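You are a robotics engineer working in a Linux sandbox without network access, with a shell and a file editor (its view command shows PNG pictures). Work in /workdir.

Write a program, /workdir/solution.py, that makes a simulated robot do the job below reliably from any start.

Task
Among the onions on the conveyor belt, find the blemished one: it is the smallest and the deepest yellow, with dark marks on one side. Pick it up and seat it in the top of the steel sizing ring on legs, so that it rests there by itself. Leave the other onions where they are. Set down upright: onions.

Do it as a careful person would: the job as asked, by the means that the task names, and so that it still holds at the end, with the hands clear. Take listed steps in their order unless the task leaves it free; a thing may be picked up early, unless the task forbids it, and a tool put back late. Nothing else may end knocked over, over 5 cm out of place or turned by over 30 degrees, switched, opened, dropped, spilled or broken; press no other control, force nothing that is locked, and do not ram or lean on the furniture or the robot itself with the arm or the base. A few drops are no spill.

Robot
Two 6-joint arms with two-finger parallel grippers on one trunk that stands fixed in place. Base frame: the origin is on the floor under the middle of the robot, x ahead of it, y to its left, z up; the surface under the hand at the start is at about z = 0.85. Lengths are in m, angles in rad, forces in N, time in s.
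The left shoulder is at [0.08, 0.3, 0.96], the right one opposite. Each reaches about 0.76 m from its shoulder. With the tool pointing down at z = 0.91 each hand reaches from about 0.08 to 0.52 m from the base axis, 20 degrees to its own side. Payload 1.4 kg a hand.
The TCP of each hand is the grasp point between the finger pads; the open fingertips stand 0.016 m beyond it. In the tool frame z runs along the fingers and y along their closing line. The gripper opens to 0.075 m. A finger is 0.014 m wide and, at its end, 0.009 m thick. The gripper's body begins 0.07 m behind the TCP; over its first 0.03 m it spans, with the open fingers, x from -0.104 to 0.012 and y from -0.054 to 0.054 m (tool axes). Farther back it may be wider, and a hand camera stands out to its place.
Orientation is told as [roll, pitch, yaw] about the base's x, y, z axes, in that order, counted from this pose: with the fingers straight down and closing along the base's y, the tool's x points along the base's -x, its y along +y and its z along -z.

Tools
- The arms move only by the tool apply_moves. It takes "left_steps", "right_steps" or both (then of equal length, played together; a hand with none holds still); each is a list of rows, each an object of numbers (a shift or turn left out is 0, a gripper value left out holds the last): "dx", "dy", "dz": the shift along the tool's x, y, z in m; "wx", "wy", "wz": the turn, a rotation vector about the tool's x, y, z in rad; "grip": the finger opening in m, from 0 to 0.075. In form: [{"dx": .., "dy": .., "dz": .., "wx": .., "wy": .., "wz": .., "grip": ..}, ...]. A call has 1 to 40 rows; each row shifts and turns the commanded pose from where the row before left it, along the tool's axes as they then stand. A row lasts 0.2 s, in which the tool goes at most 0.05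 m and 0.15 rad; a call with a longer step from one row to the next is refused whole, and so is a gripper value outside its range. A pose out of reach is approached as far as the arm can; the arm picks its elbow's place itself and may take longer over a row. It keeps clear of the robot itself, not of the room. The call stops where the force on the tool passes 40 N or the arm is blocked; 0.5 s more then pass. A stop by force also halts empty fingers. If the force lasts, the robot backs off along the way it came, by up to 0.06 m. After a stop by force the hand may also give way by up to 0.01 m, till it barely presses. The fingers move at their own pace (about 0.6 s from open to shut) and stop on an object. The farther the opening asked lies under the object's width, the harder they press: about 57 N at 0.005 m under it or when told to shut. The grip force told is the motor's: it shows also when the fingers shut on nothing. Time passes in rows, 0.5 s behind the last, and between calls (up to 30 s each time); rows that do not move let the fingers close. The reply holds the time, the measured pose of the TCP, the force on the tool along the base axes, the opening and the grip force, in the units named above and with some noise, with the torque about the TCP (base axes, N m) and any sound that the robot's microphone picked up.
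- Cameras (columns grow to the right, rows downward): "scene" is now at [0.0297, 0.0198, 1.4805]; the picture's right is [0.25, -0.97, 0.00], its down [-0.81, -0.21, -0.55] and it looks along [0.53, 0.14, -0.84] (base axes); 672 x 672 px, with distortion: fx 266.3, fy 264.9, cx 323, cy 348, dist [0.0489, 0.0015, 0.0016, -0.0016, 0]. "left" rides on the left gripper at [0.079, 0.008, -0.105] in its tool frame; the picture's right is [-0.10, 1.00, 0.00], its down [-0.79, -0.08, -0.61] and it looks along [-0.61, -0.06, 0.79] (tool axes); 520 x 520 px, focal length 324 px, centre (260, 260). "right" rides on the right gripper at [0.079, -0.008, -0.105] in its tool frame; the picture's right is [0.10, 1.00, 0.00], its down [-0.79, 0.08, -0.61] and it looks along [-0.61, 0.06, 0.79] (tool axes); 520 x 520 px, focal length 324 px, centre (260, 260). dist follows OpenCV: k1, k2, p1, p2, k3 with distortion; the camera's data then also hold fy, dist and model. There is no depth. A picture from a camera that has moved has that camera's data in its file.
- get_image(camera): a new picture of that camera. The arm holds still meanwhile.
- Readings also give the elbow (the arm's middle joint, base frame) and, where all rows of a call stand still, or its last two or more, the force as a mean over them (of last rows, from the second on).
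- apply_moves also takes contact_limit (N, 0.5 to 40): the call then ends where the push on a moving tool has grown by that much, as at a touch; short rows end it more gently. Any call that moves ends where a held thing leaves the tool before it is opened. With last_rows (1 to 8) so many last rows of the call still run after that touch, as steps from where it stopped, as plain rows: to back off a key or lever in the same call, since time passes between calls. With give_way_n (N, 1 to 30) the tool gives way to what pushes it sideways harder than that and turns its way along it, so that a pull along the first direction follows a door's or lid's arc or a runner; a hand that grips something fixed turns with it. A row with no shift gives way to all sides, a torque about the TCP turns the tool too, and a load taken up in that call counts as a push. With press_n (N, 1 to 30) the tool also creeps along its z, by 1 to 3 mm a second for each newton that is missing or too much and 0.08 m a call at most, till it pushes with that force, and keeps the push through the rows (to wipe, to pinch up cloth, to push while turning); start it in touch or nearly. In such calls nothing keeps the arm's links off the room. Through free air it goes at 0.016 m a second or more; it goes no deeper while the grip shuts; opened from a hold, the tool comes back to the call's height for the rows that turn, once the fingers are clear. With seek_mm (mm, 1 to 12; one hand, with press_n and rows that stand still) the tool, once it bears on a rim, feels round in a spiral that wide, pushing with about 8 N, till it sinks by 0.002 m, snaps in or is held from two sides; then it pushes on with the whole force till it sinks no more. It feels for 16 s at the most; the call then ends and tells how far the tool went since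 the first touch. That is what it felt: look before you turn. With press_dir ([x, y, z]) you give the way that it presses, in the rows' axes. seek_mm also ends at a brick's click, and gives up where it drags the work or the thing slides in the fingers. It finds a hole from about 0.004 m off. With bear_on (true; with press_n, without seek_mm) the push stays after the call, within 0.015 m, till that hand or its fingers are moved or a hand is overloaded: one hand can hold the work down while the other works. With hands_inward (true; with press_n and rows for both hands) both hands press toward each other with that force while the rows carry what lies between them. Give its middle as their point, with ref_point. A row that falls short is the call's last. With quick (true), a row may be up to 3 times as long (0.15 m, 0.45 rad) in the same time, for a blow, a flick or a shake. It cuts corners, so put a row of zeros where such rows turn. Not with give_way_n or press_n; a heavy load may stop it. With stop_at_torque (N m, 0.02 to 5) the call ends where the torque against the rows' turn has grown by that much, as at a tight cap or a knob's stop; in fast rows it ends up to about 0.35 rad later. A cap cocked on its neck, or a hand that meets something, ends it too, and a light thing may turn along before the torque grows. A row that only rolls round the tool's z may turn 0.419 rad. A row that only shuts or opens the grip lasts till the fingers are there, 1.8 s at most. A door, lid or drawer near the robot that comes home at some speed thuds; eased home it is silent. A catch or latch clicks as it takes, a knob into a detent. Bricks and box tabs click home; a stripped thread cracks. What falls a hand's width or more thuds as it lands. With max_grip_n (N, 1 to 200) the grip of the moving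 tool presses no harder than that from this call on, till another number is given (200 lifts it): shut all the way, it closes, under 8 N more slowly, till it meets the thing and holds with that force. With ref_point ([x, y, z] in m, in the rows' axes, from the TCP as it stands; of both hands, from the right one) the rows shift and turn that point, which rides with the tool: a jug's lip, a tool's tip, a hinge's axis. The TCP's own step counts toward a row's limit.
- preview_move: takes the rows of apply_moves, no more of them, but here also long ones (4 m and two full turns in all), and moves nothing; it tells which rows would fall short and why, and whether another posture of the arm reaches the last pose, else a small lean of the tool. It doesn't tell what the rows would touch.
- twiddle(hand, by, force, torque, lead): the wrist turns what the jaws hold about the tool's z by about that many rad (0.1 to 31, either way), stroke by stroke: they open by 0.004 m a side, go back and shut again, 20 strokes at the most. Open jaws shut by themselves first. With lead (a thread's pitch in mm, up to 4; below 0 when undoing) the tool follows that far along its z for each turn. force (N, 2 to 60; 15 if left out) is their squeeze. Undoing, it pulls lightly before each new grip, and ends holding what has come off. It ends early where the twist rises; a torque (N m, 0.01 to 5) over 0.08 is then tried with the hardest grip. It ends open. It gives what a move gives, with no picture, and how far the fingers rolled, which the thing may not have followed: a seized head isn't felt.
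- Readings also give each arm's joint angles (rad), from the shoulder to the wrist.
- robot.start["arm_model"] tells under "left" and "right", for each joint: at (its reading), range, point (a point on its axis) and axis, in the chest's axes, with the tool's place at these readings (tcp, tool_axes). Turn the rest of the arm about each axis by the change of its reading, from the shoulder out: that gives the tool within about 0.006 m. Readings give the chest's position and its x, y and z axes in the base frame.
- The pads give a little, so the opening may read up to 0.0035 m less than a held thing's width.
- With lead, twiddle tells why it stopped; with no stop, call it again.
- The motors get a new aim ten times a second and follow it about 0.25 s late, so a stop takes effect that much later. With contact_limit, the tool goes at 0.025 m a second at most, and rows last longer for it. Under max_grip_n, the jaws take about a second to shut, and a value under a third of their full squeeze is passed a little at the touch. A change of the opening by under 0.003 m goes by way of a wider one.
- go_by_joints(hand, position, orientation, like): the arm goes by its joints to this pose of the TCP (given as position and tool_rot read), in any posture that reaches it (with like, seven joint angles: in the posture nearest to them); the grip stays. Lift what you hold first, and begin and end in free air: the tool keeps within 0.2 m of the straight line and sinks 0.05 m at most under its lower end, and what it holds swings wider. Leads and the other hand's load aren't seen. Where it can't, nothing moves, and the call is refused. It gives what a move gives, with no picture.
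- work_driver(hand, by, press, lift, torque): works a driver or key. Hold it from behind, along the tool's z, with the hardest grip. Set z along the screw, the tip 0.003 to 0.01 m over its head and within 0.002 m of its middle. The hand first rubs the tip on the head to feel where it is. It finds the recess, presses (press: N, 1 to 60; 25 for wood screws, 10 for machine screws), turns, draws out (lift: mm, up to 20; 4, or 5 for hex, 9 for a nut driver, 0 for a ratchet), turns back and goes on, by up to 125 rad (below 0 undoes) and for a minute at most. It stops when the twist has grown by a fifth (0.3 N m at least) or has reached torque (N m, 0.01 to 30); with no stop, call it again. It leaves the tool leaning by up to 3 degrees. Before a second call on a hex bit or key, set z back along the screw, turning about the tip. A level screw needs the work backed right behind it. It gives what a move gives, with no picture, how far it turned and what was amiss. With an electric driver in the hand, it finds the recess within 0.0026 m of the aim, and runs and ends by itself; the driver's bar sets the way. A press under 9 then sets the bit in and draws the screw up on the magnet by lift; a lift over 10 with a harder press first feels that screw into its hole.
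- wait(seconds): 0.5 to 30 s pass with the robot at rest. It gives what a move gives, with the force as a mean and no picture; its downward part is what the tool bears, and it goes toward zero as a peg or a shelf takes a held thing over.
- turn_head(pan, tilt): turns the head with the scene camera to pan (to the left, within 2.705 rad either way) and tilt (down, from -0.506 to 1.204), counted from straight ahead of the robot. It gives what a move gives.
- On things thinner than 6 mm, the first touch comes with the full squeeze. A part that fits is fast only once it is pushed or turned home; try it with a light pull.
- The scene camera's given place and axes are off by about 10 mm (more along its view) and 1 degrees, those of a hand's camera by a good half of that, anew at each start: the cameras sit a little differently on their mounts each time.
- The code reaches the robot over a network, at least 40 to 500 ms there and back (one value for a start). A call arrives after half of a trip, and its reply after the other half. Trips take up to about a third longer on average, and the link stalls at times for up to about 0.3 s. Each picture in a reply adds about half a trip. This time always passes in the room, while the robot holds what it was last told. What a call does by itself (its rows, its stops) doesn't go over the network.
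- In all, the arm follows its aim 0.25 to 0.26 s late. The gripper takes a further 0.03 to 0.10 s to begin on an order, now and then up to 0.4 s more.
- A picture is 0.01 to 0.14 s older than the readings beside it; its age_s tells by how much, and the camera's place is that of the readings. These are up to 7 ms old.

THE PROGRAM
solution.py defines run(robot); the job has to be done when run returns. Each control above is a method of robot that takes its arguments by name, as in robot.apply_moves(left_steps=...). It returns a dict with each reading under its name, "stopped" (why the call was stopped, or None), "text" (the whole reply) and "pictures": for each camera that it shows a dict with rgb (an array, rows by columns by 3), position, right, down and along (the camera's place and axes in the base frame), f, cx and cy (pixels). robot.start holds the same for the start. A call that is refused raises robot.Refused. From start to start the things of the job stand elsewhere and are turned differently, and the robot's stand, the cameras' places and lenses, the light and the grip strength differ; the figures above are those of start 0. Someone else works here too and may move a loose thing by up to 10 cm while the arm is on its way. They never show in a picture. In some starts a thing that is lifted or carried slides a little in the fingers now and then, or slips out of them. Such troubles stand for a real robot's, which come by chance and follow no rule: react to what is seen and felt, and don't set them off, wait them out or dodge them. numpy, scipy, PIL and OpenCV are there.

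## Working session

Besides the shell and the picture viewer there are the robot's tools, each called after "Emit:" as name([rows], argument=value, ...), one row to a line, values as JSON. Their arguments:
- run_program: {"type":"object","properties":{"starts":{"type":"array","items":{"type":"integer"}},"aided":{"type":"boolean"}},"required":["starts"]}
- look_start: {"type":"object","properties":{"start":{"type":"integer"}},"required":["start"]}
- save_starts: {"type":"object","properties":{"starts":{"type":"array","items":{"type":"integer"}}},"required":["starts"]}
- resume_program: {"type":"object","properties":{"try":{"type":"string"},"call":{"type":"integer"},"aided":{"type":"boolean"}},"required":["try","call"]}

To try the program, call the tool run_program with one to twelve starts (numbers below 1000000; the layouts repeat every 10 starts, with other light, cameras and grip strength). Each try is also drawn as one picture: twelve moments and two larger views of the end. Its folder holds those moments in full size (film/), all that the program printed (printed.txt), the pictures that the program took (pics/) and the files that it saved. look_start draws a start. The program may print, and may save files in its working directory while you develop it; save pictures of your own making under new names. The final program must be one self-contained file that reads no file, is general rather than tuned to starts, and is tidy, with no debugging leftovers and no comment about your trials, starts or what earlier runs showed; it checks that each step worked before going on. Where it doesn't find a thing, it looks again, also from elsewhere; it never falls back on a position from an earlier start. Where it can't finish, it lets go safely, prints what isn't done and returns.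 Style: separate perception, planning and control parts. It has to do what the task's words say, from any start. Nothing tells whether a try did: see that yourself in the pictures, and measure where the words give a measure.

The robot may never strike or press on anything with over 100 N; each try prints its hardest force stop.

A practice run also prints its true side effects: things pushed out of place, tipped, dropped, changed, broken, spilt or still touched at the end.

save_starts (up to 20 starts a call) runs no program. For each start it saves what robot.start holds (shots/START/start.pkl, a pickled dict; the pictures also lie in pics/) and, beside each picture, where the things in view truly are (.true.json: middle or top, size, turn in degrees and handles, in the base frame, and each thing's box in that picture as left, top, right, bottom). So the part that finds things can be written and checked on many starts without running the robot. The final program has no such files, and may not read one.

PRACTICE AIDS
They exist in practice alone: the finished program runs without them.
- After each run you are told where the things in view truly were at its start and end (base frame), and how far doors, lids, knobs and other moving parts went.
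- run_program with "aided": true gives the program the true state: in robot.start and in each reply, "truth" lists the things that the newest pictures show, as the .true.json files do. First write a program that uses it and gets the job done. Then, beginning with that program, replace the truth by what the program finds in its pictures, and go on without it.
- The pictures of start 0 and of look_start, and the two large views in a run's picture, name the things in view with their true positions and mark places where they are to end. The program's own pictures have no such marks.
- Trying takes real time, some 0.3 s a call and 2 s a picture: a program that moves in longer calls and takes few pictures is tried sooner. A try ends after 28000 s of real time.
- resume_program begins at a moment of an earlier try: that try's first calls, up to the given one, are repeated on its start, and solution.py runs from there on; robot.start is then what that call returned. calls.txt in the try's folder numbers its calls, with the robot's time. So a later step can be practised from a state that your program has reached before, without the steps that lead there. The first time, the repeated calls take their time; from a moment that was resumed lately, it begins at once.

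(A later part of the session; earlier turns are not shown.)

View /workdir/pics/m0.png

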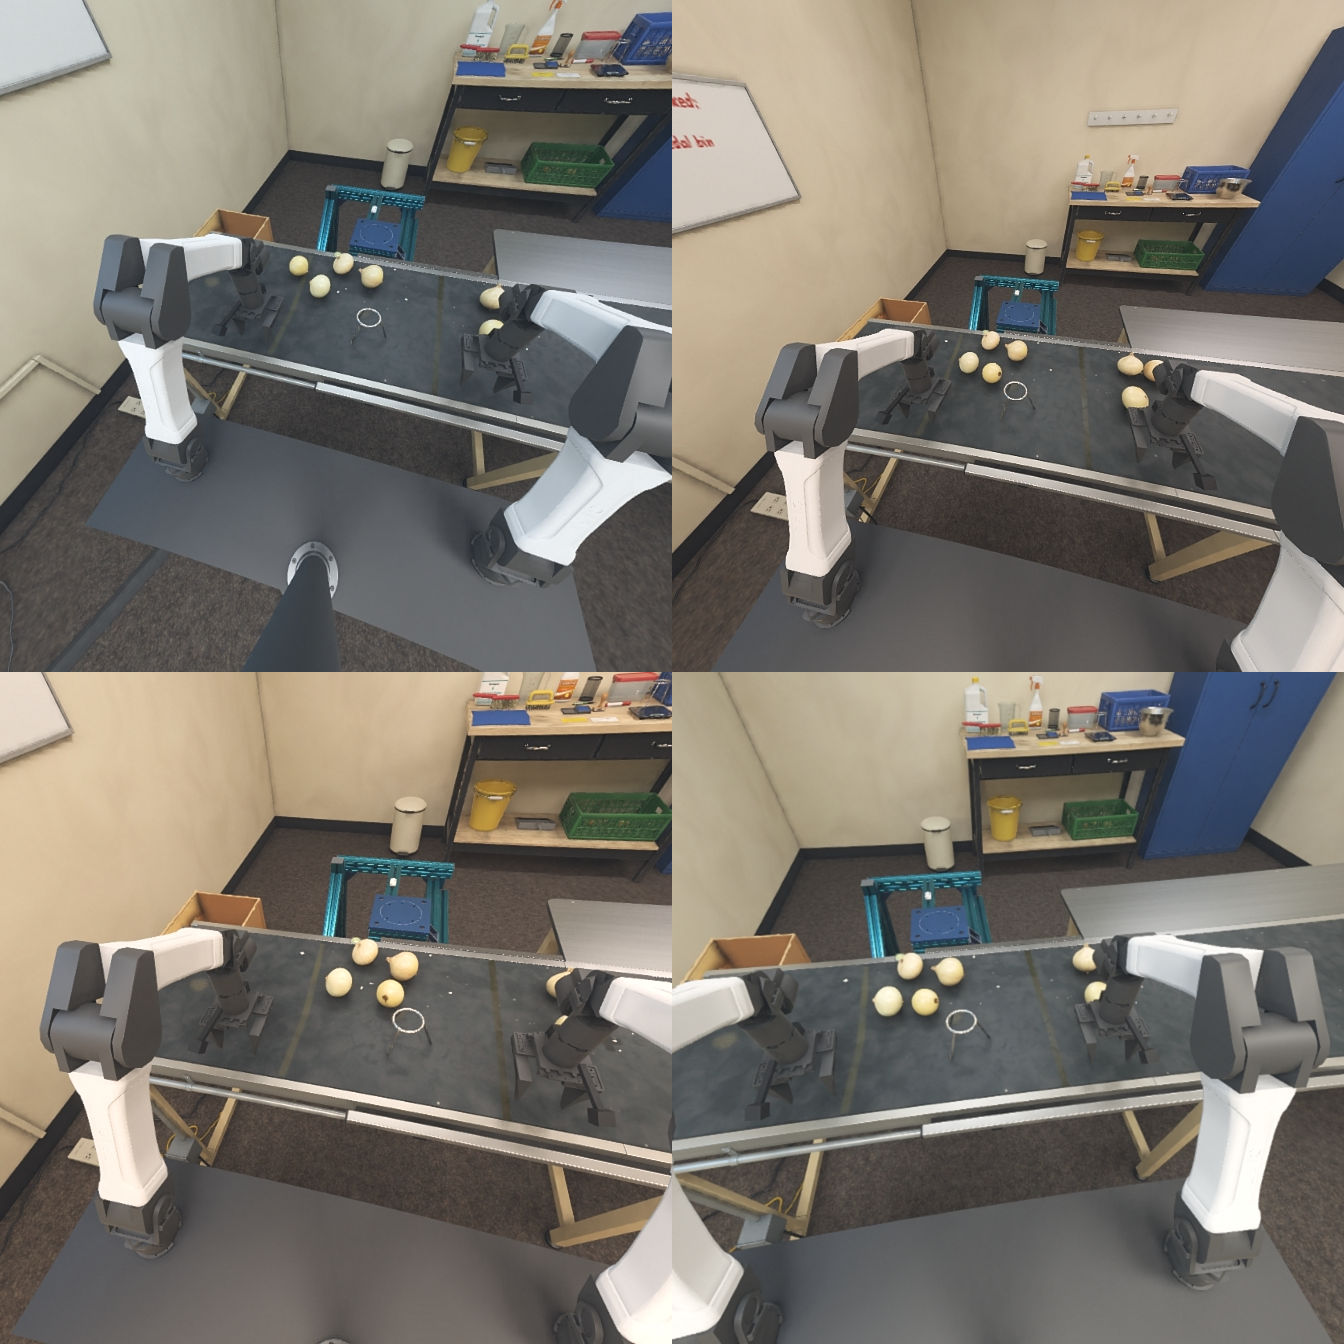

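View /workdir/pics/m1.png

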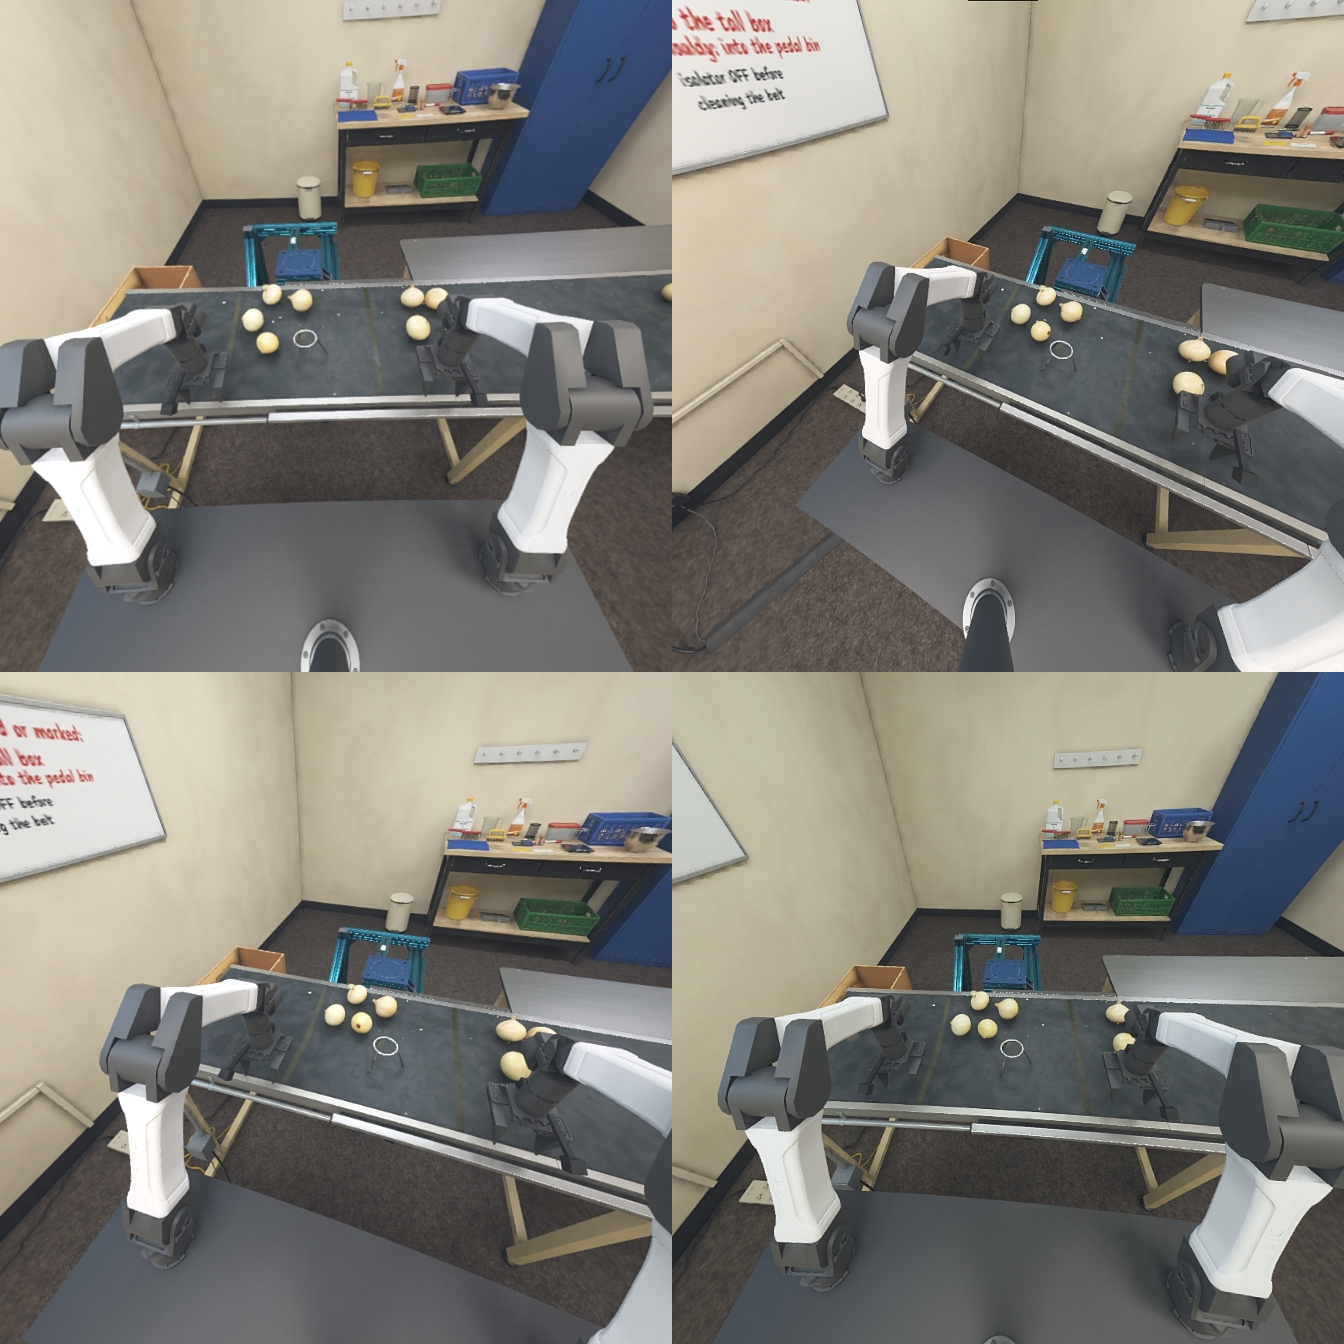

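```bash
cd /workdir; python3 -c "
import pickle,json,numpy as np,cv2
from PIL import Image
T=[]
for i in range(20):
    s=pickle.load(open(f'shots/{i}/start.pkl','rb'))
    t=json.load(open(f'shots/{i}/pics/000_scene.true.json'))
    b=[o['box'] for o in t['things'] if o['name']=='small sizing ring' and 'box' in o][0]
    cx,cy=(b[0]+b[2])//2-30,(b[1]+b[3])//2-30
    im=s['pictures']['scene']['rgb'][cy-65:cy+65,cx-65:cx+65]
    T.append(cv2.resize(im,None,fx=3,fy=3,interpolation=cv2.INTER_CUBIC))
Image.fromarray(np.vstack([np.hstack(T[k*4:k*4+4]) for k in range(3)])).save('pics/z.png')
"
```

```text
(no output)
```

View /workdir/pics/z.png

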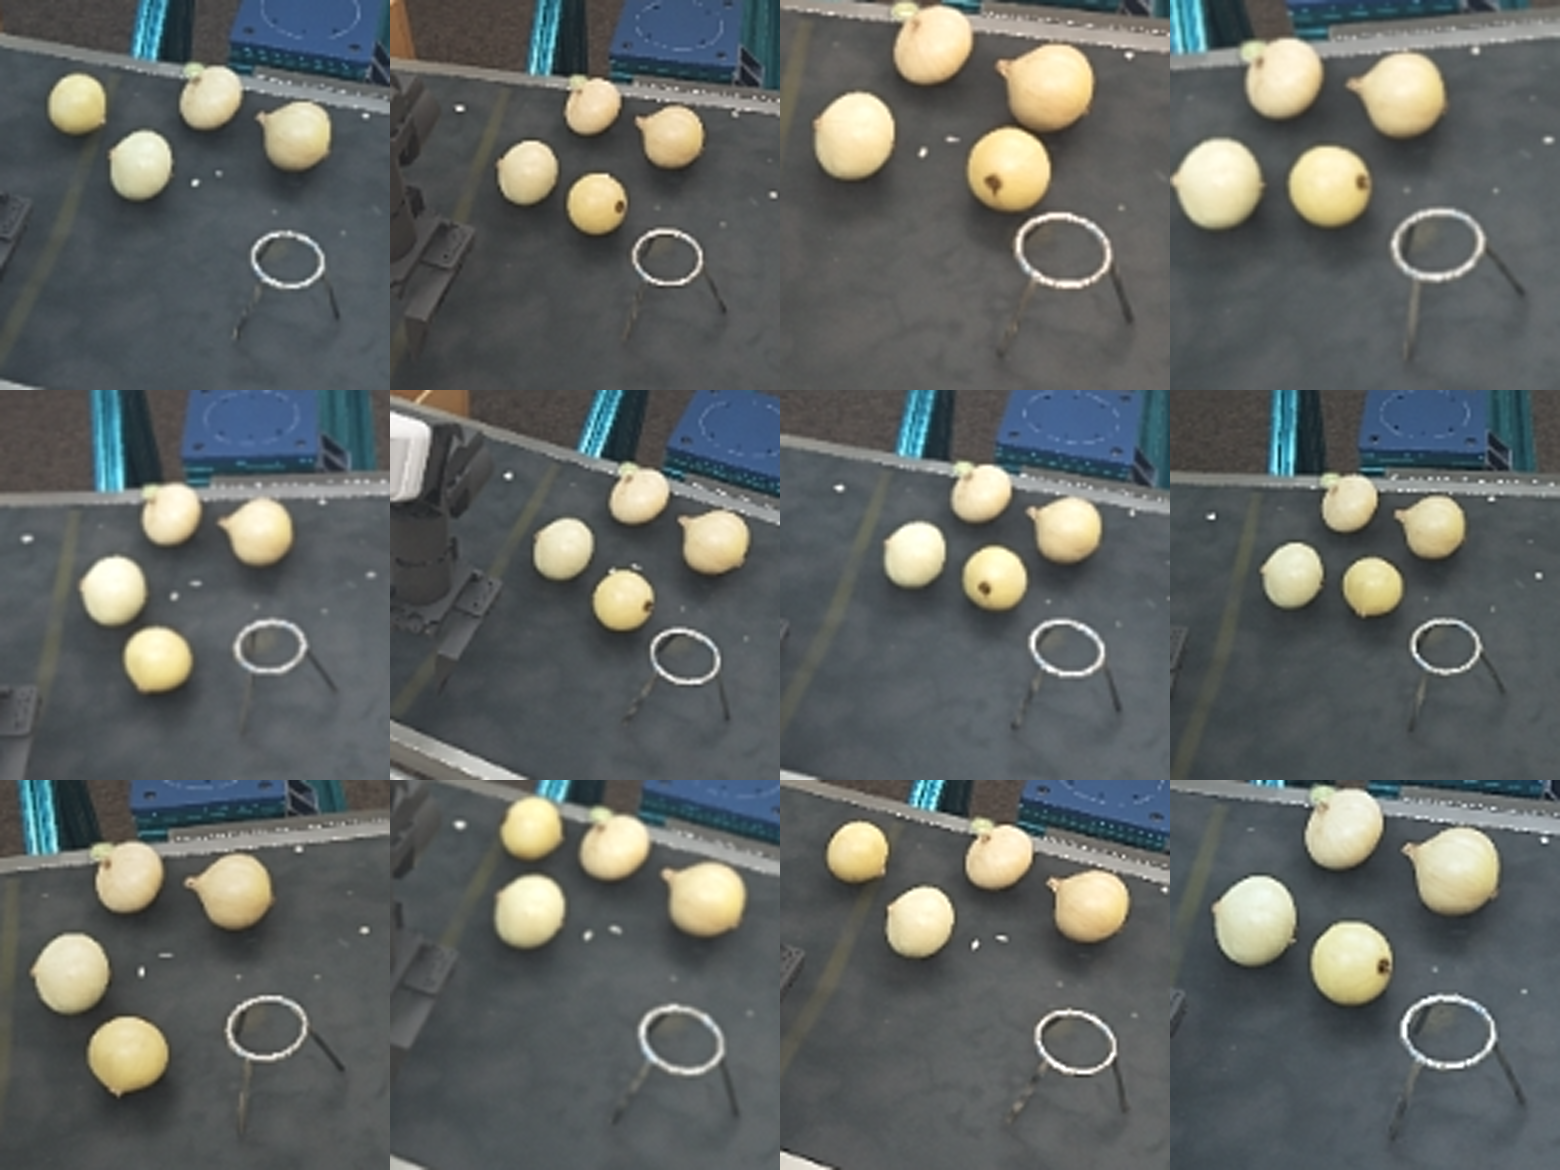

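```bash
mkdir -p /workdir/dev; cd /workdir/dev; cat > base.py <<'EOF'
import numpy as np, cv2, pickle
from scipy.spatial.transform import Rotation as Rot
R0=np.diag([-1.,1.,-1.])
def rotv(v): return cv2.Rodrigues(np.asarray(v,float))[0]
def logr(R): return Rot.from_matrix(R).as_rotvec()
def rpy2R(r): return Rot.from_euler('xyz',r).as_matrix()@R0
def R2rpy(R): return Rot.from_matrix(R@R0).as_euler('xyz')
def att(yaw,tilt,roll=0.): return rotv([0,0,yaw])@rotv([0,-tilt,0])@R0@rotv([0,0,roll])
class Kin:
    def __init__(s,start,side):
        m=start['arm_model'][side]
        s.idx=[i for i,a in enumerate(m['axis']) if np.linalg.norm(a)>.5]
        C=np.array(start['chest axes']).T; c=np.array(start['chest position'])
        s.at=np.array(m['at'])[s.idx]; s.rng=np.array(m['range'])[s.idx]
        s.pt=np.array(m['point'])[s.idx]@C.T+c
        ax=np.array(m['axis'])[s.idx]@C.T; s.ax=ax/np.linalg.norm(ax,axis=1)[:,None]
        s.tcp=C@np.array(m['tcp'])+c
        s.R=Rot.from_matrix(C@np.array(m['tool_axes']).T).as_matrix()
    def fk(s,q,jac=False):
        R=np.eye(3);t=np.zeros(3);P=[];A=[]
        for i in range(6):
            P.append(R@s.pt[i]+t);A.append(R@s.ax[i])
            r=rotv(s.ax[i]*(q[i]-s.at[i])); t=t+R@(s.pt[i]-r@s.pt[i]); R=R@r
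        p=R@s.tcp+t
        if not jac: return p,R@s.R
        P=np.array(P);A=np.array(A)
        return p,R@s.R,np.vstack([np.cross(A,p-P).T,A.T]),P
    def ik(s,p,R,q=None):
        q=s.at.copy() if q is None else q.copy()
        for _ in range(60):
            a,B,J,_=s.fk(q,True)
            e=np.r_[p-a,0.2*cv2.Rodrigues(R@B.T)[0].ravel()];J[3:]*=.2
            if np.linalg.norm(e)<2e-4: return q
            d=J.T@np.linalg.solve(J@J.T+1e-5*np.eye(6),e)
            q=np.clip(q+d*min(1,.3/np.abs(d).max()),s.rng[:,0],s.rng[:,1])
        return None
def pose(r,side): return np.array(r[side+'_position']),rpy2R(r[side+'_tool_rot'])
def rows_between(p0,R0_,p1,R1,step=0.04,turn=0.12,grip=None):
    w=logr(R0_.T@R1); n=max(1,int(np.ceil(max(np.linalg.norm(p1-p0)/step,np.linalg.norm(w)/turn))))
    rows=[];R=R0_
    for i in range(n):
        d=R.T@(p1-p0)/n
        r=dict(zip(('dx','dy','dz','wx','wy','wz'),map(float,np.r_[d,w/n])))
        if grip is not None: r['grip']=grip
        rows.append(r);R=R@rotv(w/n)
    return rows
EOF
cat > reach.py <<'EOF'
from base import *
s=pickle.load(open('../shots/0/start.pkl','rb'));k=Kin(s,'left')
for p in [(0.706,0.265,.885),(.6,.136,.885),(.617,-.008,.885),(.618,.083,.885),(.583,.166,.885),(.671,.081,.885),(.531,.12,.885),(.75,.263,.885),(.51,0,.94),(.51,-.05,.94),(.56,0,.94),(.51,0,1.0),(.56,0,1.0)]:
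    p=np.array(p);az=np.arctan2(p[1]-.3,p[0]-.06);out=[]
    for dy in (-40,-20,0,20,40):
        for t in range(10,90,2):
            q=k.ik(p,att(az+np.radians(dy),np.radians(t)))
            if q is not None and q[2]>0.5: break
        out.append(t)
    print(p,round(np.degrees(az)),out)
EOF
python3 reach.py
```

```text
[0.706 0.265 0.885] -3 [54, 46, 44, 46, 54]
[0.6   0.136 0.885] -17 [30, 26, 26, 26, 30]
[ 0.617 -0.008  0.885] -29 [52, 44, 42, 44, 52]
[0.618 0.083 0.885] -21 [40, 34, 32, 34, 40]
[0.583 0.166 0.885] -14 [22, 20, 20, 20, 22]
[0.671 0.081 0.885] -20 [56, 46, 44, 46, 56]
[0.531 0.12  0.885] -21 [12, 12, 12, 12, 12]
[0.75  0.263 0.885] -3 [70, 58, 56, 58, 70]
[0.51 0.   0.94] -34 [30, 26, 26, 26, 30]
[ 0.51 -0.05  0.94] -38 [38, 32, 32, 32, 38]
[0.56 0.   0.94] -31 [42, 36, 34, 36, 40]
[0.51 0.   1.  ] -34 [38, 34, 32, 34, 38]
[0.56 0.   1.  ] -31 [48, 42, 40, 42, 48]
```

```bash
cd /workdir/dev; cat > e1.py <<'EOF'
LOG=[]
def run(robot):
    np.set_printoptions(precision=4,suppress=True,linewidth=200)
    s=robot.start
    print(s.keys())
    cmd={h:pose(s,h) for h in ('left','right')}
    def go(h,p,R,**kw):
        p=np.array(p,float)
        rows=rows_between(*cmd[h],p,R,grip=kw.pop('grip',None))
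        r=robot.apply_moves(**{h+'_steps':rows},**kw); cmd[h]=(p,R)
        a,B=pose(r,h)
        print(h,r['time_s'],r['stopped'],'err',a-p,np.degrees(logr(B@R.T)),r[h+'_force'],list(r.get('pictures',{})))
        LOG.append(r); return r
    def pic(c):
        r=robot.get_image(camera=c); LOG.append(r); return r
    D=np.radians
    r=go('left',[.38,.3,1.0],att(0,D(20))); print(r['text'])
    r=go('right',[.38,-.3,1.0],att(0,D(20)))
    r=go('left',[.48,.2,1.0],att(D(-15),D(30))); r=pic('left'); print(r.keys(), r['text'])
    r=go('left',[.45,.05,1.0],att(D(-30),D(30))); r=pic('left')
    r=go('left',[.47,.03,.97],att(D(-33),D(45))); r=pic('left'); pic('scene')
    r=go('left',[.45,.1,1.05],att(D(0),D(55))); r=pic('left')
    r=go('right',[.36,-.12,1.05],att(D(90),D(50))); r=pic('right'); pic('scene')
    r=go('left',[.45,.1,1.05],att(D(0),D(55)),grip=0.0);  r=pic('left'); r=pic('right')
    pickle.dump(LOG,open('log.pkl','wb'))
EOF
cat base.py e1.py > ../solution.py
```

```text
(no output)
```

Emit:
run_program(starts=[0], aided=true)

```text
start 0: the program ran to its end; ended at 20 s after 17 calls; force stops 0; side effects: none; picture: runs/002_start0/film.png
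truly, at the start (base frame, m): blemished onion middle [0.706, 0.265, 0.882], turned 176.0 degrees; small sizing ring top [0.51, 0.0, 0.915], turned 0.0 degrees; onion middle [0.574, -0.34, 0.883], turned 0.0 degrees; onion middle [0.628, 0.17, 0.885], turned 0.0 degrees; small sizing ring middle [0.511, -0.014, 0.886], turned 0.0 degrees; onion middle [0.716, -0.354, 0.886], turned 0.0 degrees; onion middle [0.708, -0.433, 0.881], turned 0.0 degrees; onion middle [0.759, 0.123, 0.881], turned 0.0 degrees; onion middle [0.715, 0.024, 0.887], turned 0.0 degrees
truly, at the end (base frame, m): blemished onion middle [0.706, 0.265, 0.882], turned 176.0 degrees; small sizing ring top [0.51, 0.0, 0.915], turned 0.0 degrees; small sizing ring middle [0.511, -0.014, 0.886], turned 0.0 degrees; onion middle [0.628, 0.17, 0.885], turned 0.0 degrees; onion middle [0.715, 0.024, 0.887], turned 0.0 degrees; onion middle [0.574, -0.34, 0.883], turned 0.0 degrees; onion middle [0.759, 0.123, 0.881], turned 0.0 degrees
dict_keys(['stopped', 'text', 'time_s', 'left_position', 'left_tool_rot', 'left_force', 'left_ft_torque', 'left_gripper_width', 'left_grip_force', 'left_joint angles', 'left_elbow', 'right_position', 'right_tool_rot', 'right_force', 'right_ft_torque', 'right_gripper_width', 'right_grip_force', 'right_joint angles', 'right_elbow', 'chest position', 'chest axes', 'head pan, tilt', 'truth', 'pictures', 'arm_model'])
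left 1.4 None err [0.0003 0.0002 0.001 ] [-0.1078 -0.168  -0.1539] [-2.3, -0.3, -2.9] []
time_s: 1.4
left_position: [0.3803, 0.3002, 1.001]
left_tool_rot: [-0.002, -0.352, -0.002]
left_force: [-2.3, -0.3, -2.9]
left_ft_torque: [-0.03, -0.11, -0.03]
left_gripper_width: 0.0748
left_grip_force: 0.0
left_joint angles: [-0.002, 0.028, 0.0, 1.712, 1.049, 1.567, -0.003]
left_elbow: [0.0896, 0.3002, 1.2244]
right_position: [0.3984, -0.2968, 0.8842]
right_tool_rot: [0.009, -0.005, 0.011]
right_force: [-0.4, 0.9, 0.5]
right_ft_torque: [-0.01, -0.01, -0.02]
right_gripper_width: 0.0751
right_grip_force: 0.1
right_joint angles: [0.005, 0.468, 0.0, 1.628, 1.042, 1.562, -0.005]
right_elbow: [0.1987, -0.2967, 1.1974]
left joints allow a turn about the tool's z of: [2.094, -2.094]
chest position: [-0.0001, 0.0001, 0.9599]
chest axes: [[1.0, 0.0, 0.0], [0.0, 1.0, 0.0], [0.0, 0.0, 1.0]]
head pan, tilt: [0.257, 0.995]
right 2.9 None err [ 0.002   0.0011 -0.0003] [ 0.1083 -0.5117  0.2116] [-0.5, 1.1, -0.5] []
left 4.5 None err [-0.0024  0.0052  0.0021] [0.0233 0.0886 0.5042] [-5.3, 1.6, -4.3] []
dict_keys(['stopped', 'text', 'taken', 'truth', 'pictures']) taken
left 6.8 None err [-0.0011  0.0015  0.0013] [-0.3269 -0.367  -0.1953] [-7.4, 5.2, -4.5] []
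left 8.9 None err [ 0.0023  0.0002 -0.0025] [0.2974 0.3128 0.7086] [4.0, -2.1, 0.9] []
left 12.2 None err [ 0.0006 -0.0005 -0.0065] [ 0.3     0.5104 -0.0946] [1.0, -0.4, -0.9] []
right 16.4 None err [ 0.0002 -0.0035 -0.0001] [-0.6106 -0.4084 -0.3544] [-2.2, -1.5, -1.0] []
left 19.1 None err [ 0.0002 -0.0005 -0.0054] [ 0.1665  0.3965 -0.167 ] [1.1, 0.1, -1.2] []
```

```bash
cd /workdir/runs/002_start0; ls . pics film; cat calls.txt; python3 -c "
from PIL import Image; import glob,numpy as np
f=sorted(glob.glob('pics/*left.png')+glob.glob('pics/*right.png'));f=[x for x in f if '000' not in x];print(f)
im=[np.array(Image.open(x).convert('RGB')) for x in f]
while len(im)%3: im.append(im[0]*0)
Image.fromarray(np.vstack([np.hstack(im[i:i+3]) for i in range(0,len(im),3)])).save('/workdir/pics/a.png')"
```

```text
.:
calls.txt
film
film.png
log.pkl
pics
printed.txt
solution.py

film:
00_0s.png
01_0s.png
02_7s.png
03_7s.png
04_10s.png
05_10s.png
06_17s.png
07_17s.png
08_17s.png
09_17s.png
10_20s.png
11_20s.png

pics:
000_left.json
000_left.png
000_right.json
000_right.png
000_scene.json
000_scene.png
004_left.json
004_left.png
007_left.json
007_left.png
009_left.json
009_left.png
010_scene.json
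010_scene.png
012_left.json
012_left.png
015_right.json
015_right.png
016_scene.json
016_scene.png
018_left.json
018_left.png
019_right.json
019_right.png
1 1.4 s apply_moves
2 2.9 s apply_moves
3 4.5 s apply_moves
4 4.9 s get_image
5 6.8 s apply_moves
6 7.2 s get_image
7 8.9 s apply_moves
8 9.3 s get_image
9 9.9 s get_image
10 12.2 s apply_moves
11 12.5 s get_image
12 16.4 s apply_moves
13 16.8 s get_image
14 17.4 s get_image
15 19.1 s apply_moves
16 19.5 s get_image
17 20.1 s get_image
['pics/004_left.png', 'pics/007_left.png', 'pics/009_left.png', 'pics/012_left.png', 'pics/015_right.png', 'pics/018_left.png', 'pics/019_right.png']
```

View /workdir/pics/a.png

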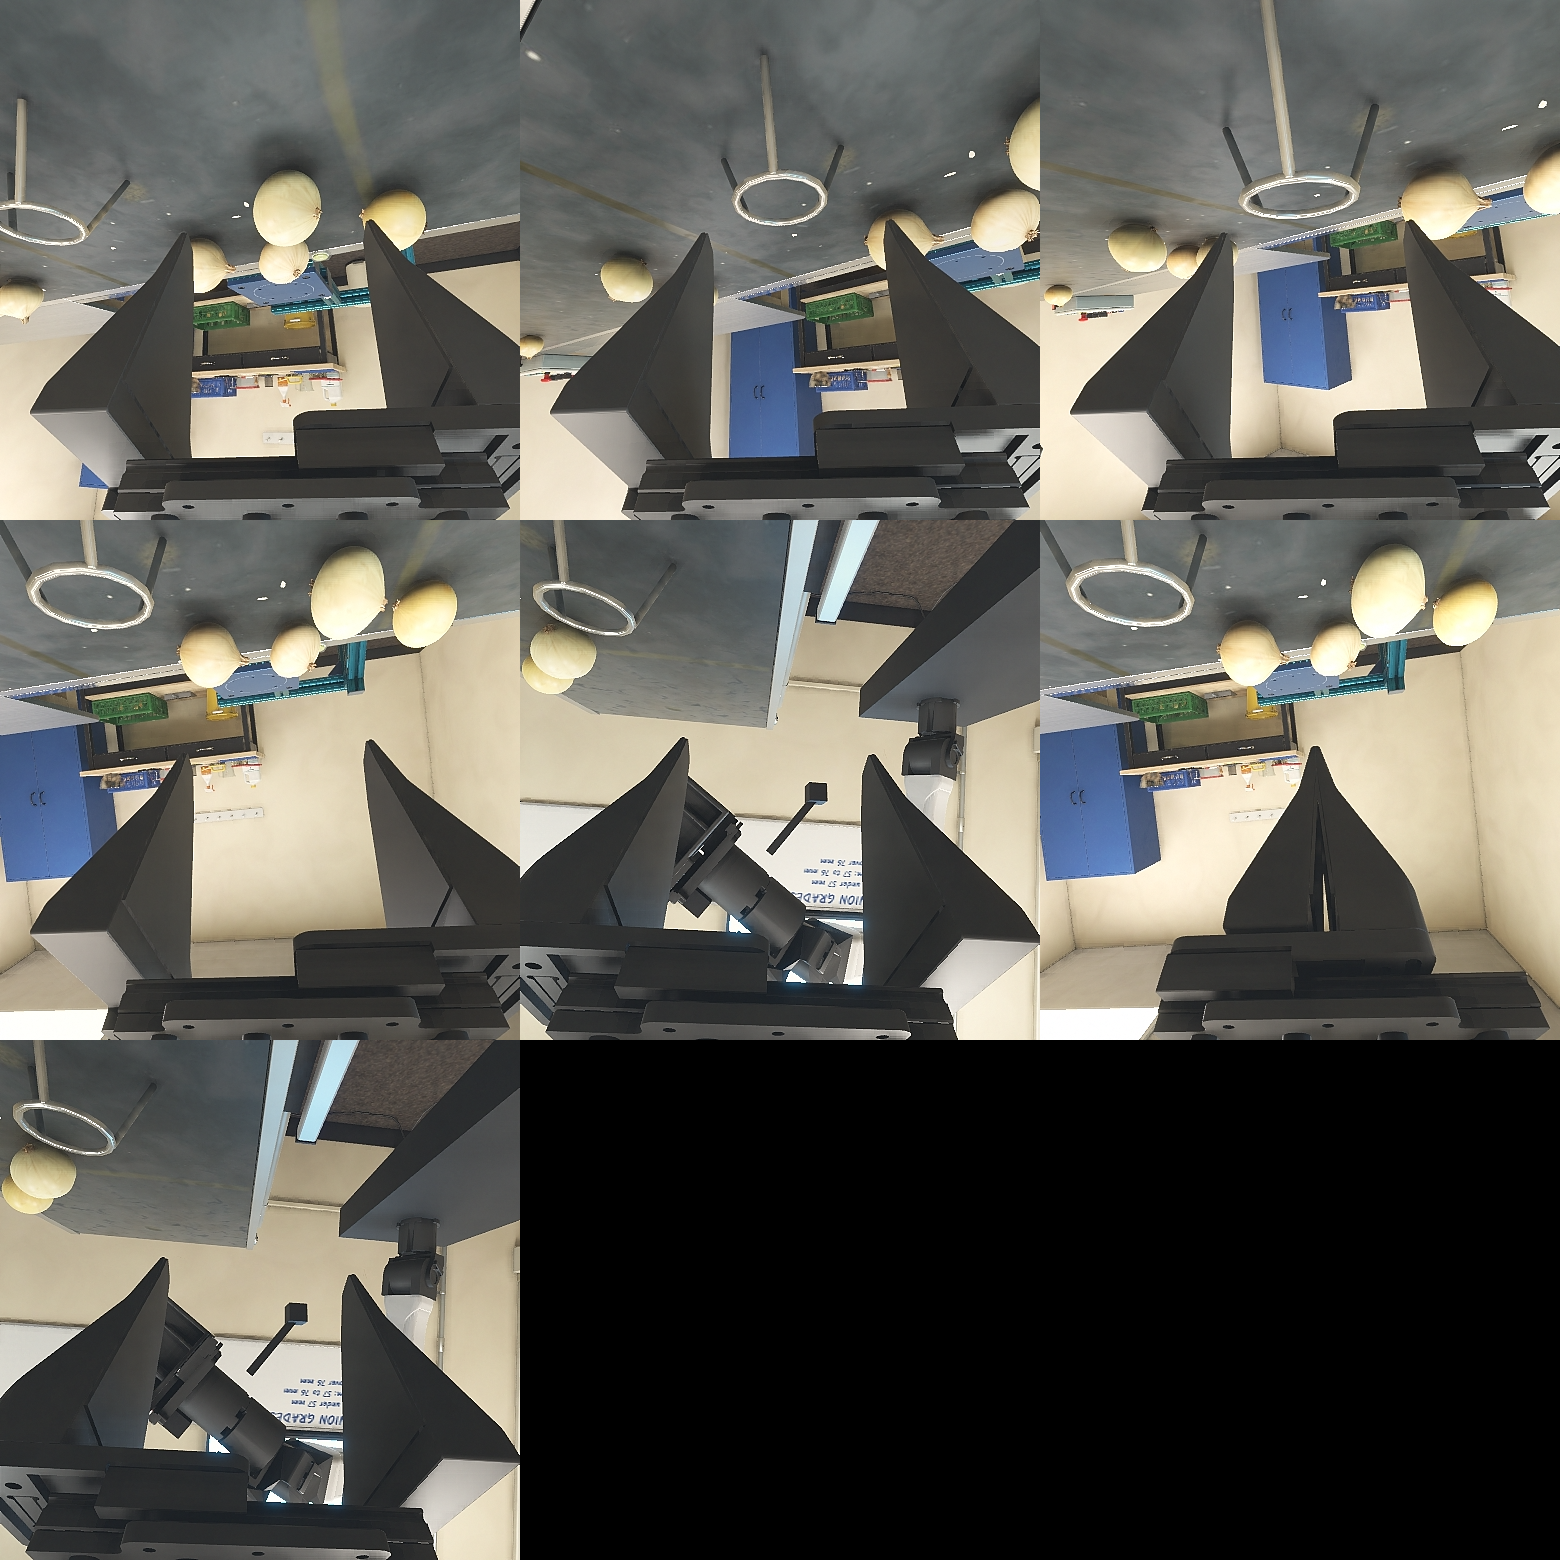

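View /workdir/runs/002_start0/film.png

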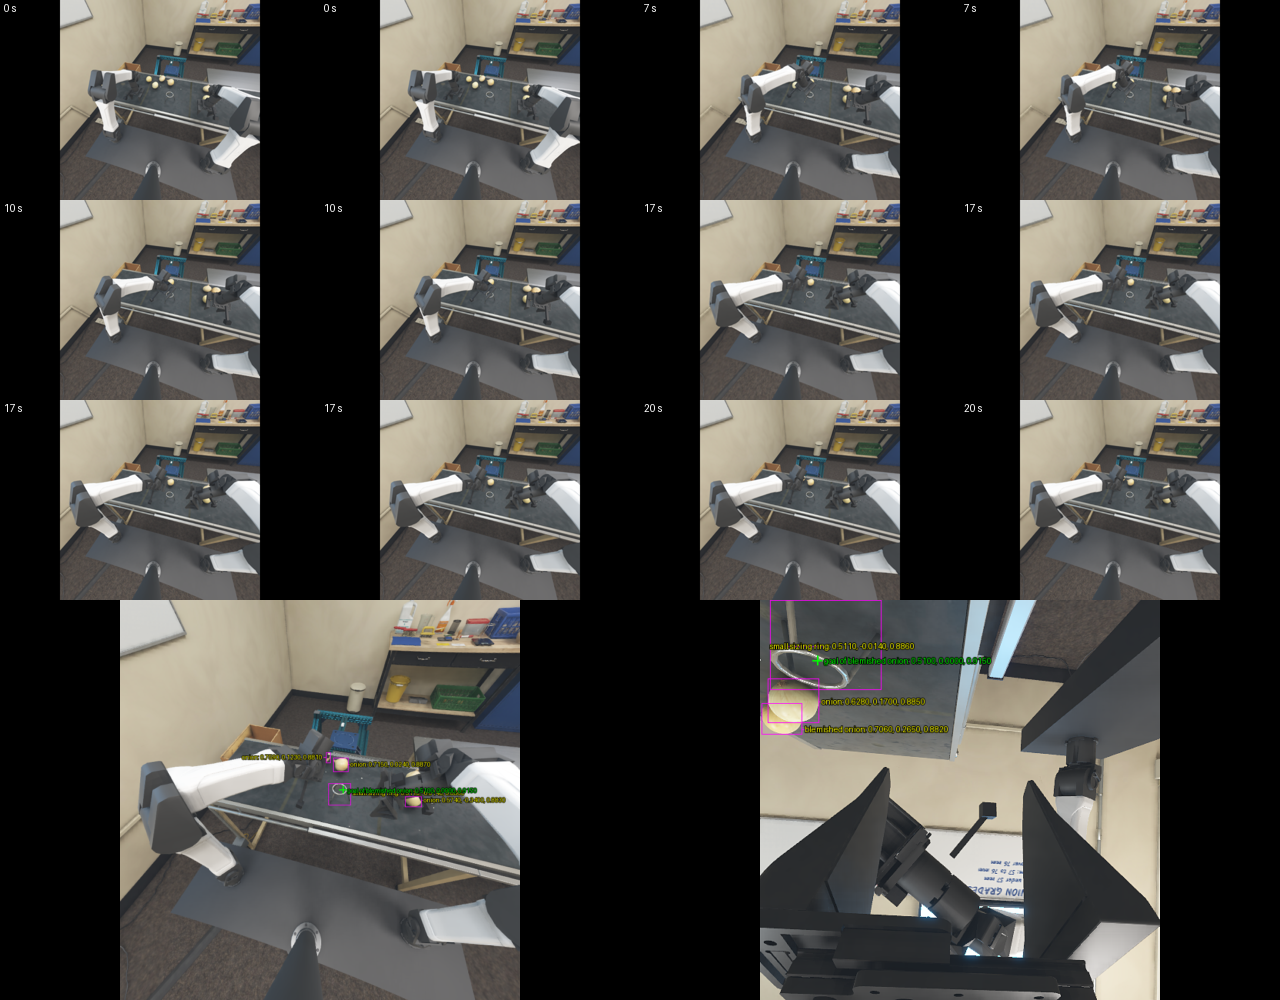

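```bash
cd /workdir/dev; cat > ov.py <<'EOF'
from base import *
import sys
from PIL import Image
def proj(c,P):
    P=np.atleast_2d(P)-c['position'];R=np.array([c['right'],c['down'],c['along']]);X=P@R.T
    K=np.array([[c['f'],0,c['cx']],[0,c.get('fy',c['f']),c['cy']],[0,0,1.]])
    return cv2.projectPoints(X,np.zeros(3),np.zeros(3),K,np.array(c.get('dist',np.zeros(5))))[0][:,0]
def draw(c,things,S=2):
    im=cv2.resize(c['rgb'],None,fx=S,fy=S,interpolation=cv2.INTER_CUBIC);a=np.linspace(0,2*np.pi,40)
    for o in things:
        if 'onion' in o['name']:
            p=np.array(o['centre']);d=p-c['position'];D=np.linalg.norm(d);d/=D;u=np.cross(d,[0,0,1]);u/=np.linalg.norm(u);v=np.cross(d,u);r=min(o['size'])/2
            P=p+r/np.sqrt(1-(r/D)**2)*(np.outer(np.cos(a),u)+np.outer(np.sin(a),v))
        elif 'top' in o: P=np.array(o['top'])+np.c_[.032*np.cos(a),.032*np.sin(a),0*a+.005]
        else: continue
        if ((P-c['position'])@c['along']).min()>0.01: cv2.polylines(im,[np.int32(proj(c,P)*S)],True,(255,0,0),1)
    return im
if __name__=='__main__':
    L=pickle.load(open(sys.argv[1],'rb'));T=[]
    for r in L:
        if 'left' in r.get('pictures',{}):
            T.append(draw(r['pictures']['left'],r['truth'] if isinstance(r['truth'],list) else r['truth']['things'])[:640])
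    print(L[3]['taken'],L[3]['truth'])
    Image.fromarray(np.vstack([np.hstack(T[:2]),np.hstack(T[2:4])])).resize((1560,960)).save('../pics/a.png')
EOF
python3 ov.py ../runs/002_start0/log.pkl
```

```text
 [{'name': 'blemished onion', 'centre': [0.706, 0.265, 0.882], 'size': [0.065, 0.064, 0.065], 'yaw': 176.0, 'tilt': 0, 'foot_top_z': [0.85, 0.915]}, {'name': 'small sizing ring', 'top': [0.51, 0.0, 0.915], 'size': [0.08, 0.08], 'yaw': 0.0}, {'name': 'onion', 'centre': [0.628, 0.17, 0.885], 'size': [0.073, 0.066, 0.071], 'yaw': 0.0, 'tilt': 0, 'foot_top_z': [0.85, 0.921]}, {'name': 'onion', 'centre': [0.574, -0.34, 0.883], 'size': [0.075, 0.072, 0.067], 'yaw': 0.0, 'tilt': 0, 'foot_top_z': [0.85, 0.917]}, {'name': 'small sizing ring', 'centre': [0.511, -0.014, 0.886], 'size': [0.114, 0.1, 0.076], 'yaw': 0.0, 'tilt': 0, 'foot_top_z': [0.849, 0.924]}, {'name': 'onion', 'centre': [0.759, 0.123, 0.881], 'size': [0.076, 0.069, 0.061], 'yaw': 0.0, 'tilt': 0, 'foot_top_z': [0.85, 0.911]}, {'name': 'onion', 'centre': [0.715, 0.024, 0.887], 'size': [0.073, 0.082, 0.073], 'yaw': 0.0, 'tilt': 0, 'foot_top_z': [0.85, 0.923]}, {'name': 'onion', 'centre': [0.716, -0.354, 0.886], 'size': [0.071, 0.073, 0.072], 'yaw': 0.0, 'tilt': 0, 'foot_top_z': [0.85, 0.922]}, {'name': 'onion', 'centre': [0.708, -0.433, 0.881], 'size': [0.078, 0.073, 0.062], 'yaw': 0.0, 'tilt': 0, 'foot_top_z': [0.85, 0.912]}]
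```

View /workdir/pics/a.png

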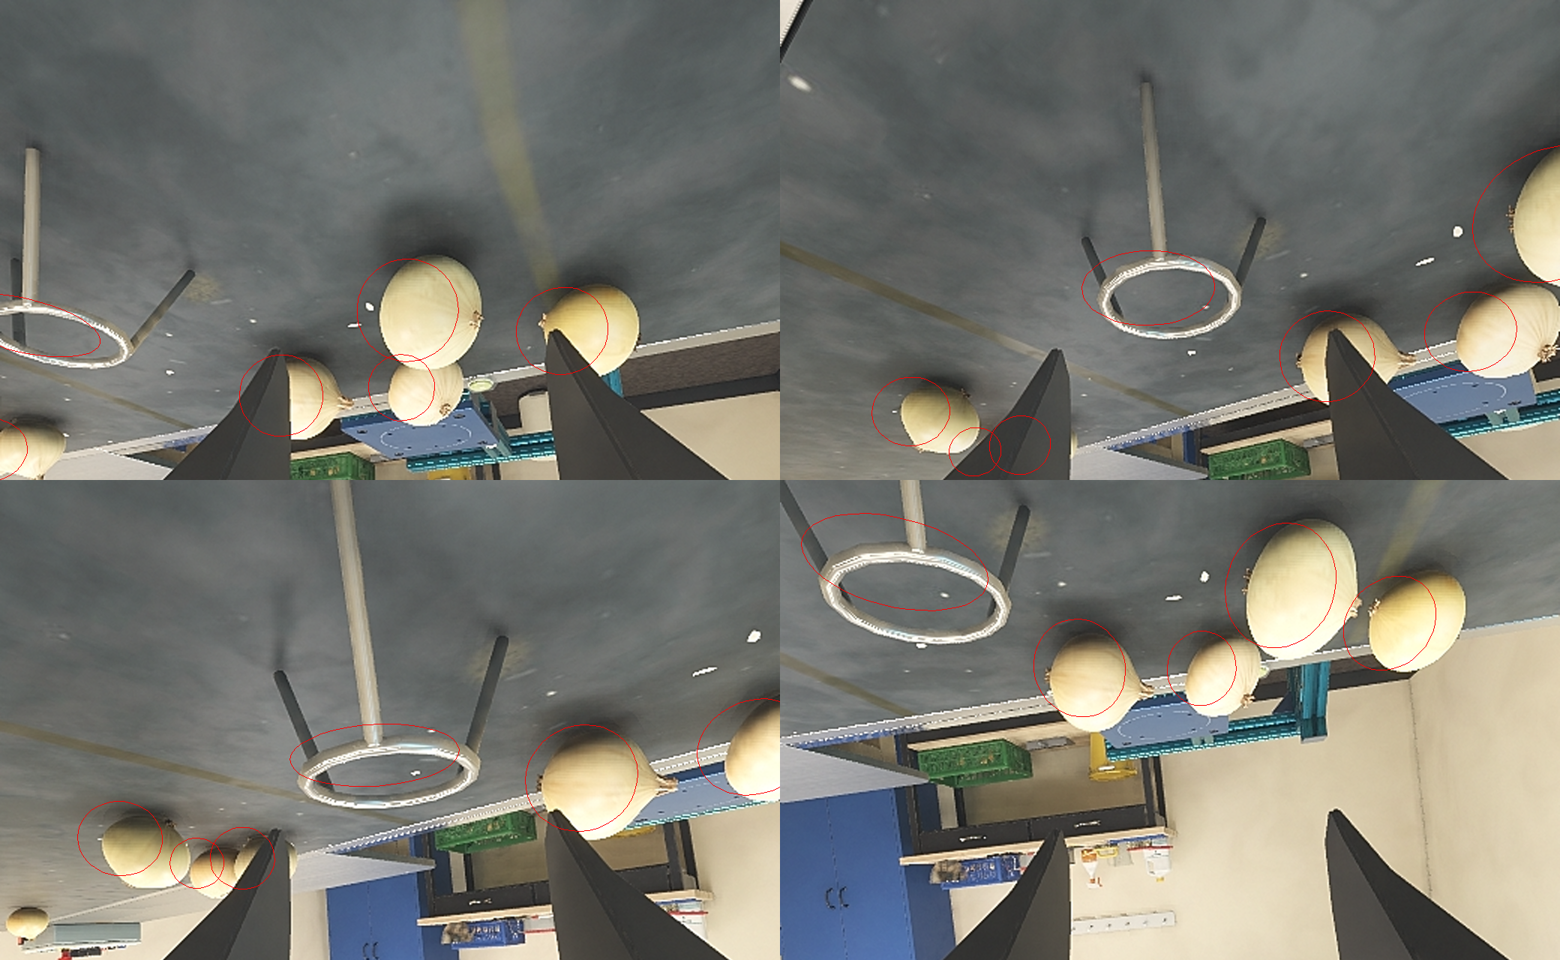

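```bash
cd /workdir; python3 -c "
import pickle,json,numpy as np,cv2
from PIL import Image
T=[]
for i in range(12):
    s=pickle.load(open(f'shots/{i}/start.pkl','rb'))
    im=s['pictures']['left']['rgb'][180:380,100:490].astype(float)
    T.append(np.clip(im*1.6,0,255).astype(np.uint8))
Image.fromarray(np.vstack([np.hstack(T[k*3:k*3+3]) for k in range(4)])).save('pics/z.png')
"
```

```text
(no output)
```

View /workdir/pics/z.png

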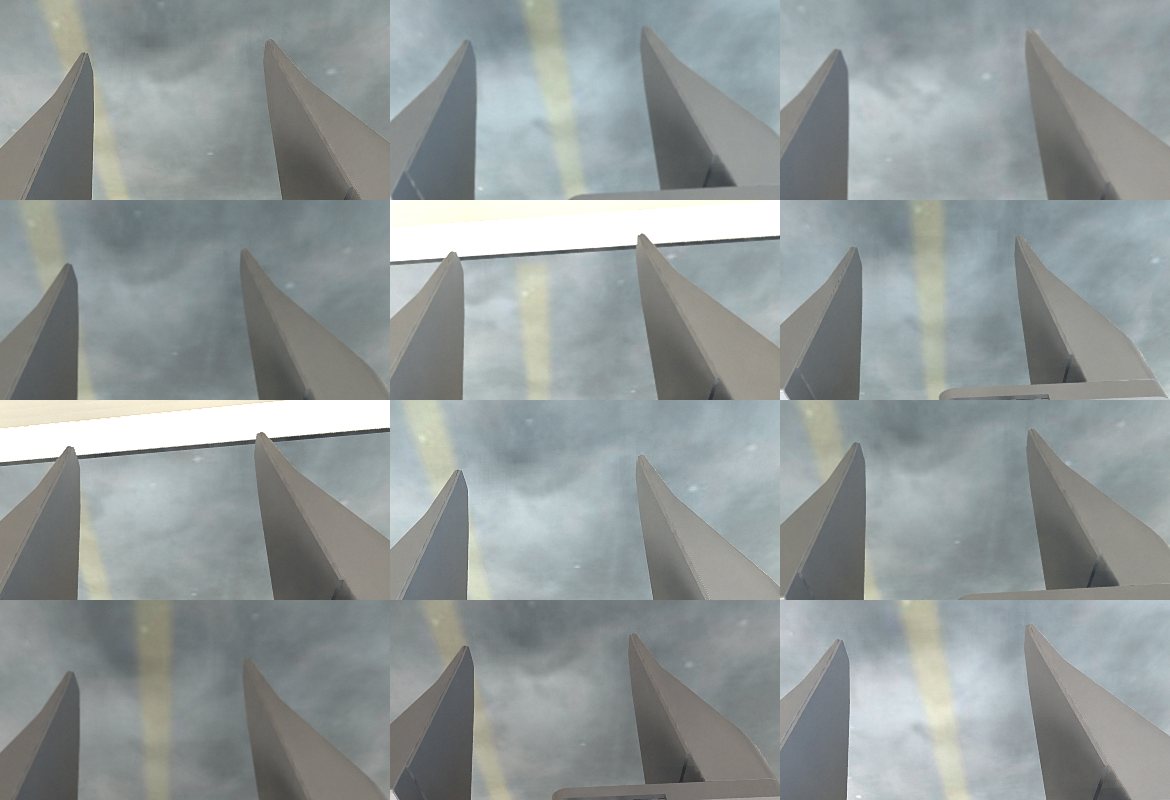

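```bash
cd /workdir/dev; cat > fing.py <<'EOF'
from base import *
from PIL import Image
np.set_printoptions(precision=4,suppress=True,linewidth=200)
L=pickle.load(open('../runs/002_start0/log.pkl','rb'))
c=L[10]['pictures']['left'];p,R=pose(L[9],'left')
Rc=R.T@np.array([c['right'],c['down'],c['along']]).T;tc=R.T@(c['position']-p)
print(Rc.T,tc,L[9]['left_gripper_width'])
im=c['rgb'];g=im.mean(2)
ims=[L[i]['pictures']['left']['rgb'].mean(2) for i in (3,5,7,10)]
g=np.max(ims,0)
Image.fromarray(cv2.resize(np.uint8(g)[200:420,60:500],None,fx=3,fy=3,interpolation=cv2.INTER_CUBIC)).save('../pics/a.png')
m=g<95
for v in list(range(218,260,2))+list(range(260,340,10)):
    out=[]
    for (a,b) in ((60,215),(340,500)):
        i=np.nonzero(m[v,a:b])[0]
        out+= [i.min()+a,i.max()+a] if len(i) else [0,0]
    print(v,out)
for P in ([0,-.0375,.016],[0,.0375,.016],[.007,-.0375,.016],[.007,.0375,.016]):
    x=Rc.T@(np.array(P)-tc);print(P,x[:2]/x[2]*324.3+260)
EOF
python3 fing.py
```

```text
[[-0.0976  0.9952  0.0025]
 [-0.7867 -0.0756 -0.6127]
 [-0.6096 -0.0617  0.7903]] [ 0.0792  0.0086 -0.1052] 0.0748
218 [np.int64(94), np.int64(97), 0, 0]
220 [np.int64(92), np.int64(92), np.int64(369), np.int64(372)]
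222 [np.int64(91), np.int64(91), np.int64(366), np.int64(374)]
224 [0, 0, np.int64(366), np.int64(376)]
226 [0, 0, np.int64(365), np.int64(378)]
228 [0, 0, np.int64(365), np.int64(379)]
230 [0, 0, np.int64(365), np.int64(381)]
232 [np.int64(183), np.int64(184), np.int64(365), np.int64(383)]
234 [np.int64(180), np.int64(187), np.int64(364), np.int64(385)]
236 [np.int64(179), np.int64(188), np.int64(364), np.int64(386)]
238 [np.int64(178), np.int64(188), np.int64(364), np.int64(388)]
240 [np.int64(176), np.int64(189), np.int64(364), np.int64(390)]
242 [np.int64(175), np.int64(189), np.int64(364), np.int64(392)]
244 [np.int64(174), np.int64(190), np.int64(364), np.int64(393)]
246 [np.int64(173), np.int64(190), np.int64(364), np.int64(395)]
248 [np.int64(171), np.int64(191), np.int64(364), np.int64(397)]
250 [np.int64(170), np.int64(192), np.int64(364), np.int64(398)]
252 [np.int64(169), np.int64(192), np.int64(365), np.int64(400)]
254 [np.int64(167), np.int64(192), np.int64(365), np.int64(402)]
256 [np.int64(166), np.int64(192), np.int64(365), np.int64(404)]
258 [np.int64(165), np.int64(192), np.int64(365), np.int64(405)]
260 [np.int64(163), np.int64(192), np.int64(365), np.int64(408)]
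270 [np.int64(157), np.int64(192), np.int64(367), np.int64(420)]
280 [np.int64(148), np.int64(192), np.int64(368), np.int64(433)]
290 [np.int64(138), np.int64(193), np.int64(369), np.int64(446)]
300 [np.int64(128), np.int64(193), np.int64(370), np.int64(459)]
310 [np.int64(118), np.int64(192), np.int64(372), np.int64(472)]
320 [np.int64(108), np.int64(192), np.int64(374), np.int64(486)]
330 [np.int64(99), np.int64(192), np.int64(375), np.int64(499)]
[0, -0.0375, 0.016] [176.52   241.2619]
[0, 0.0375, 0.016] [343.9627 227.7325]
[0.007, -0.0375, 0.016] [172.4688 228.1785]
[0.007, 0.0375, 0.016] [344.9533 213.7918]
```

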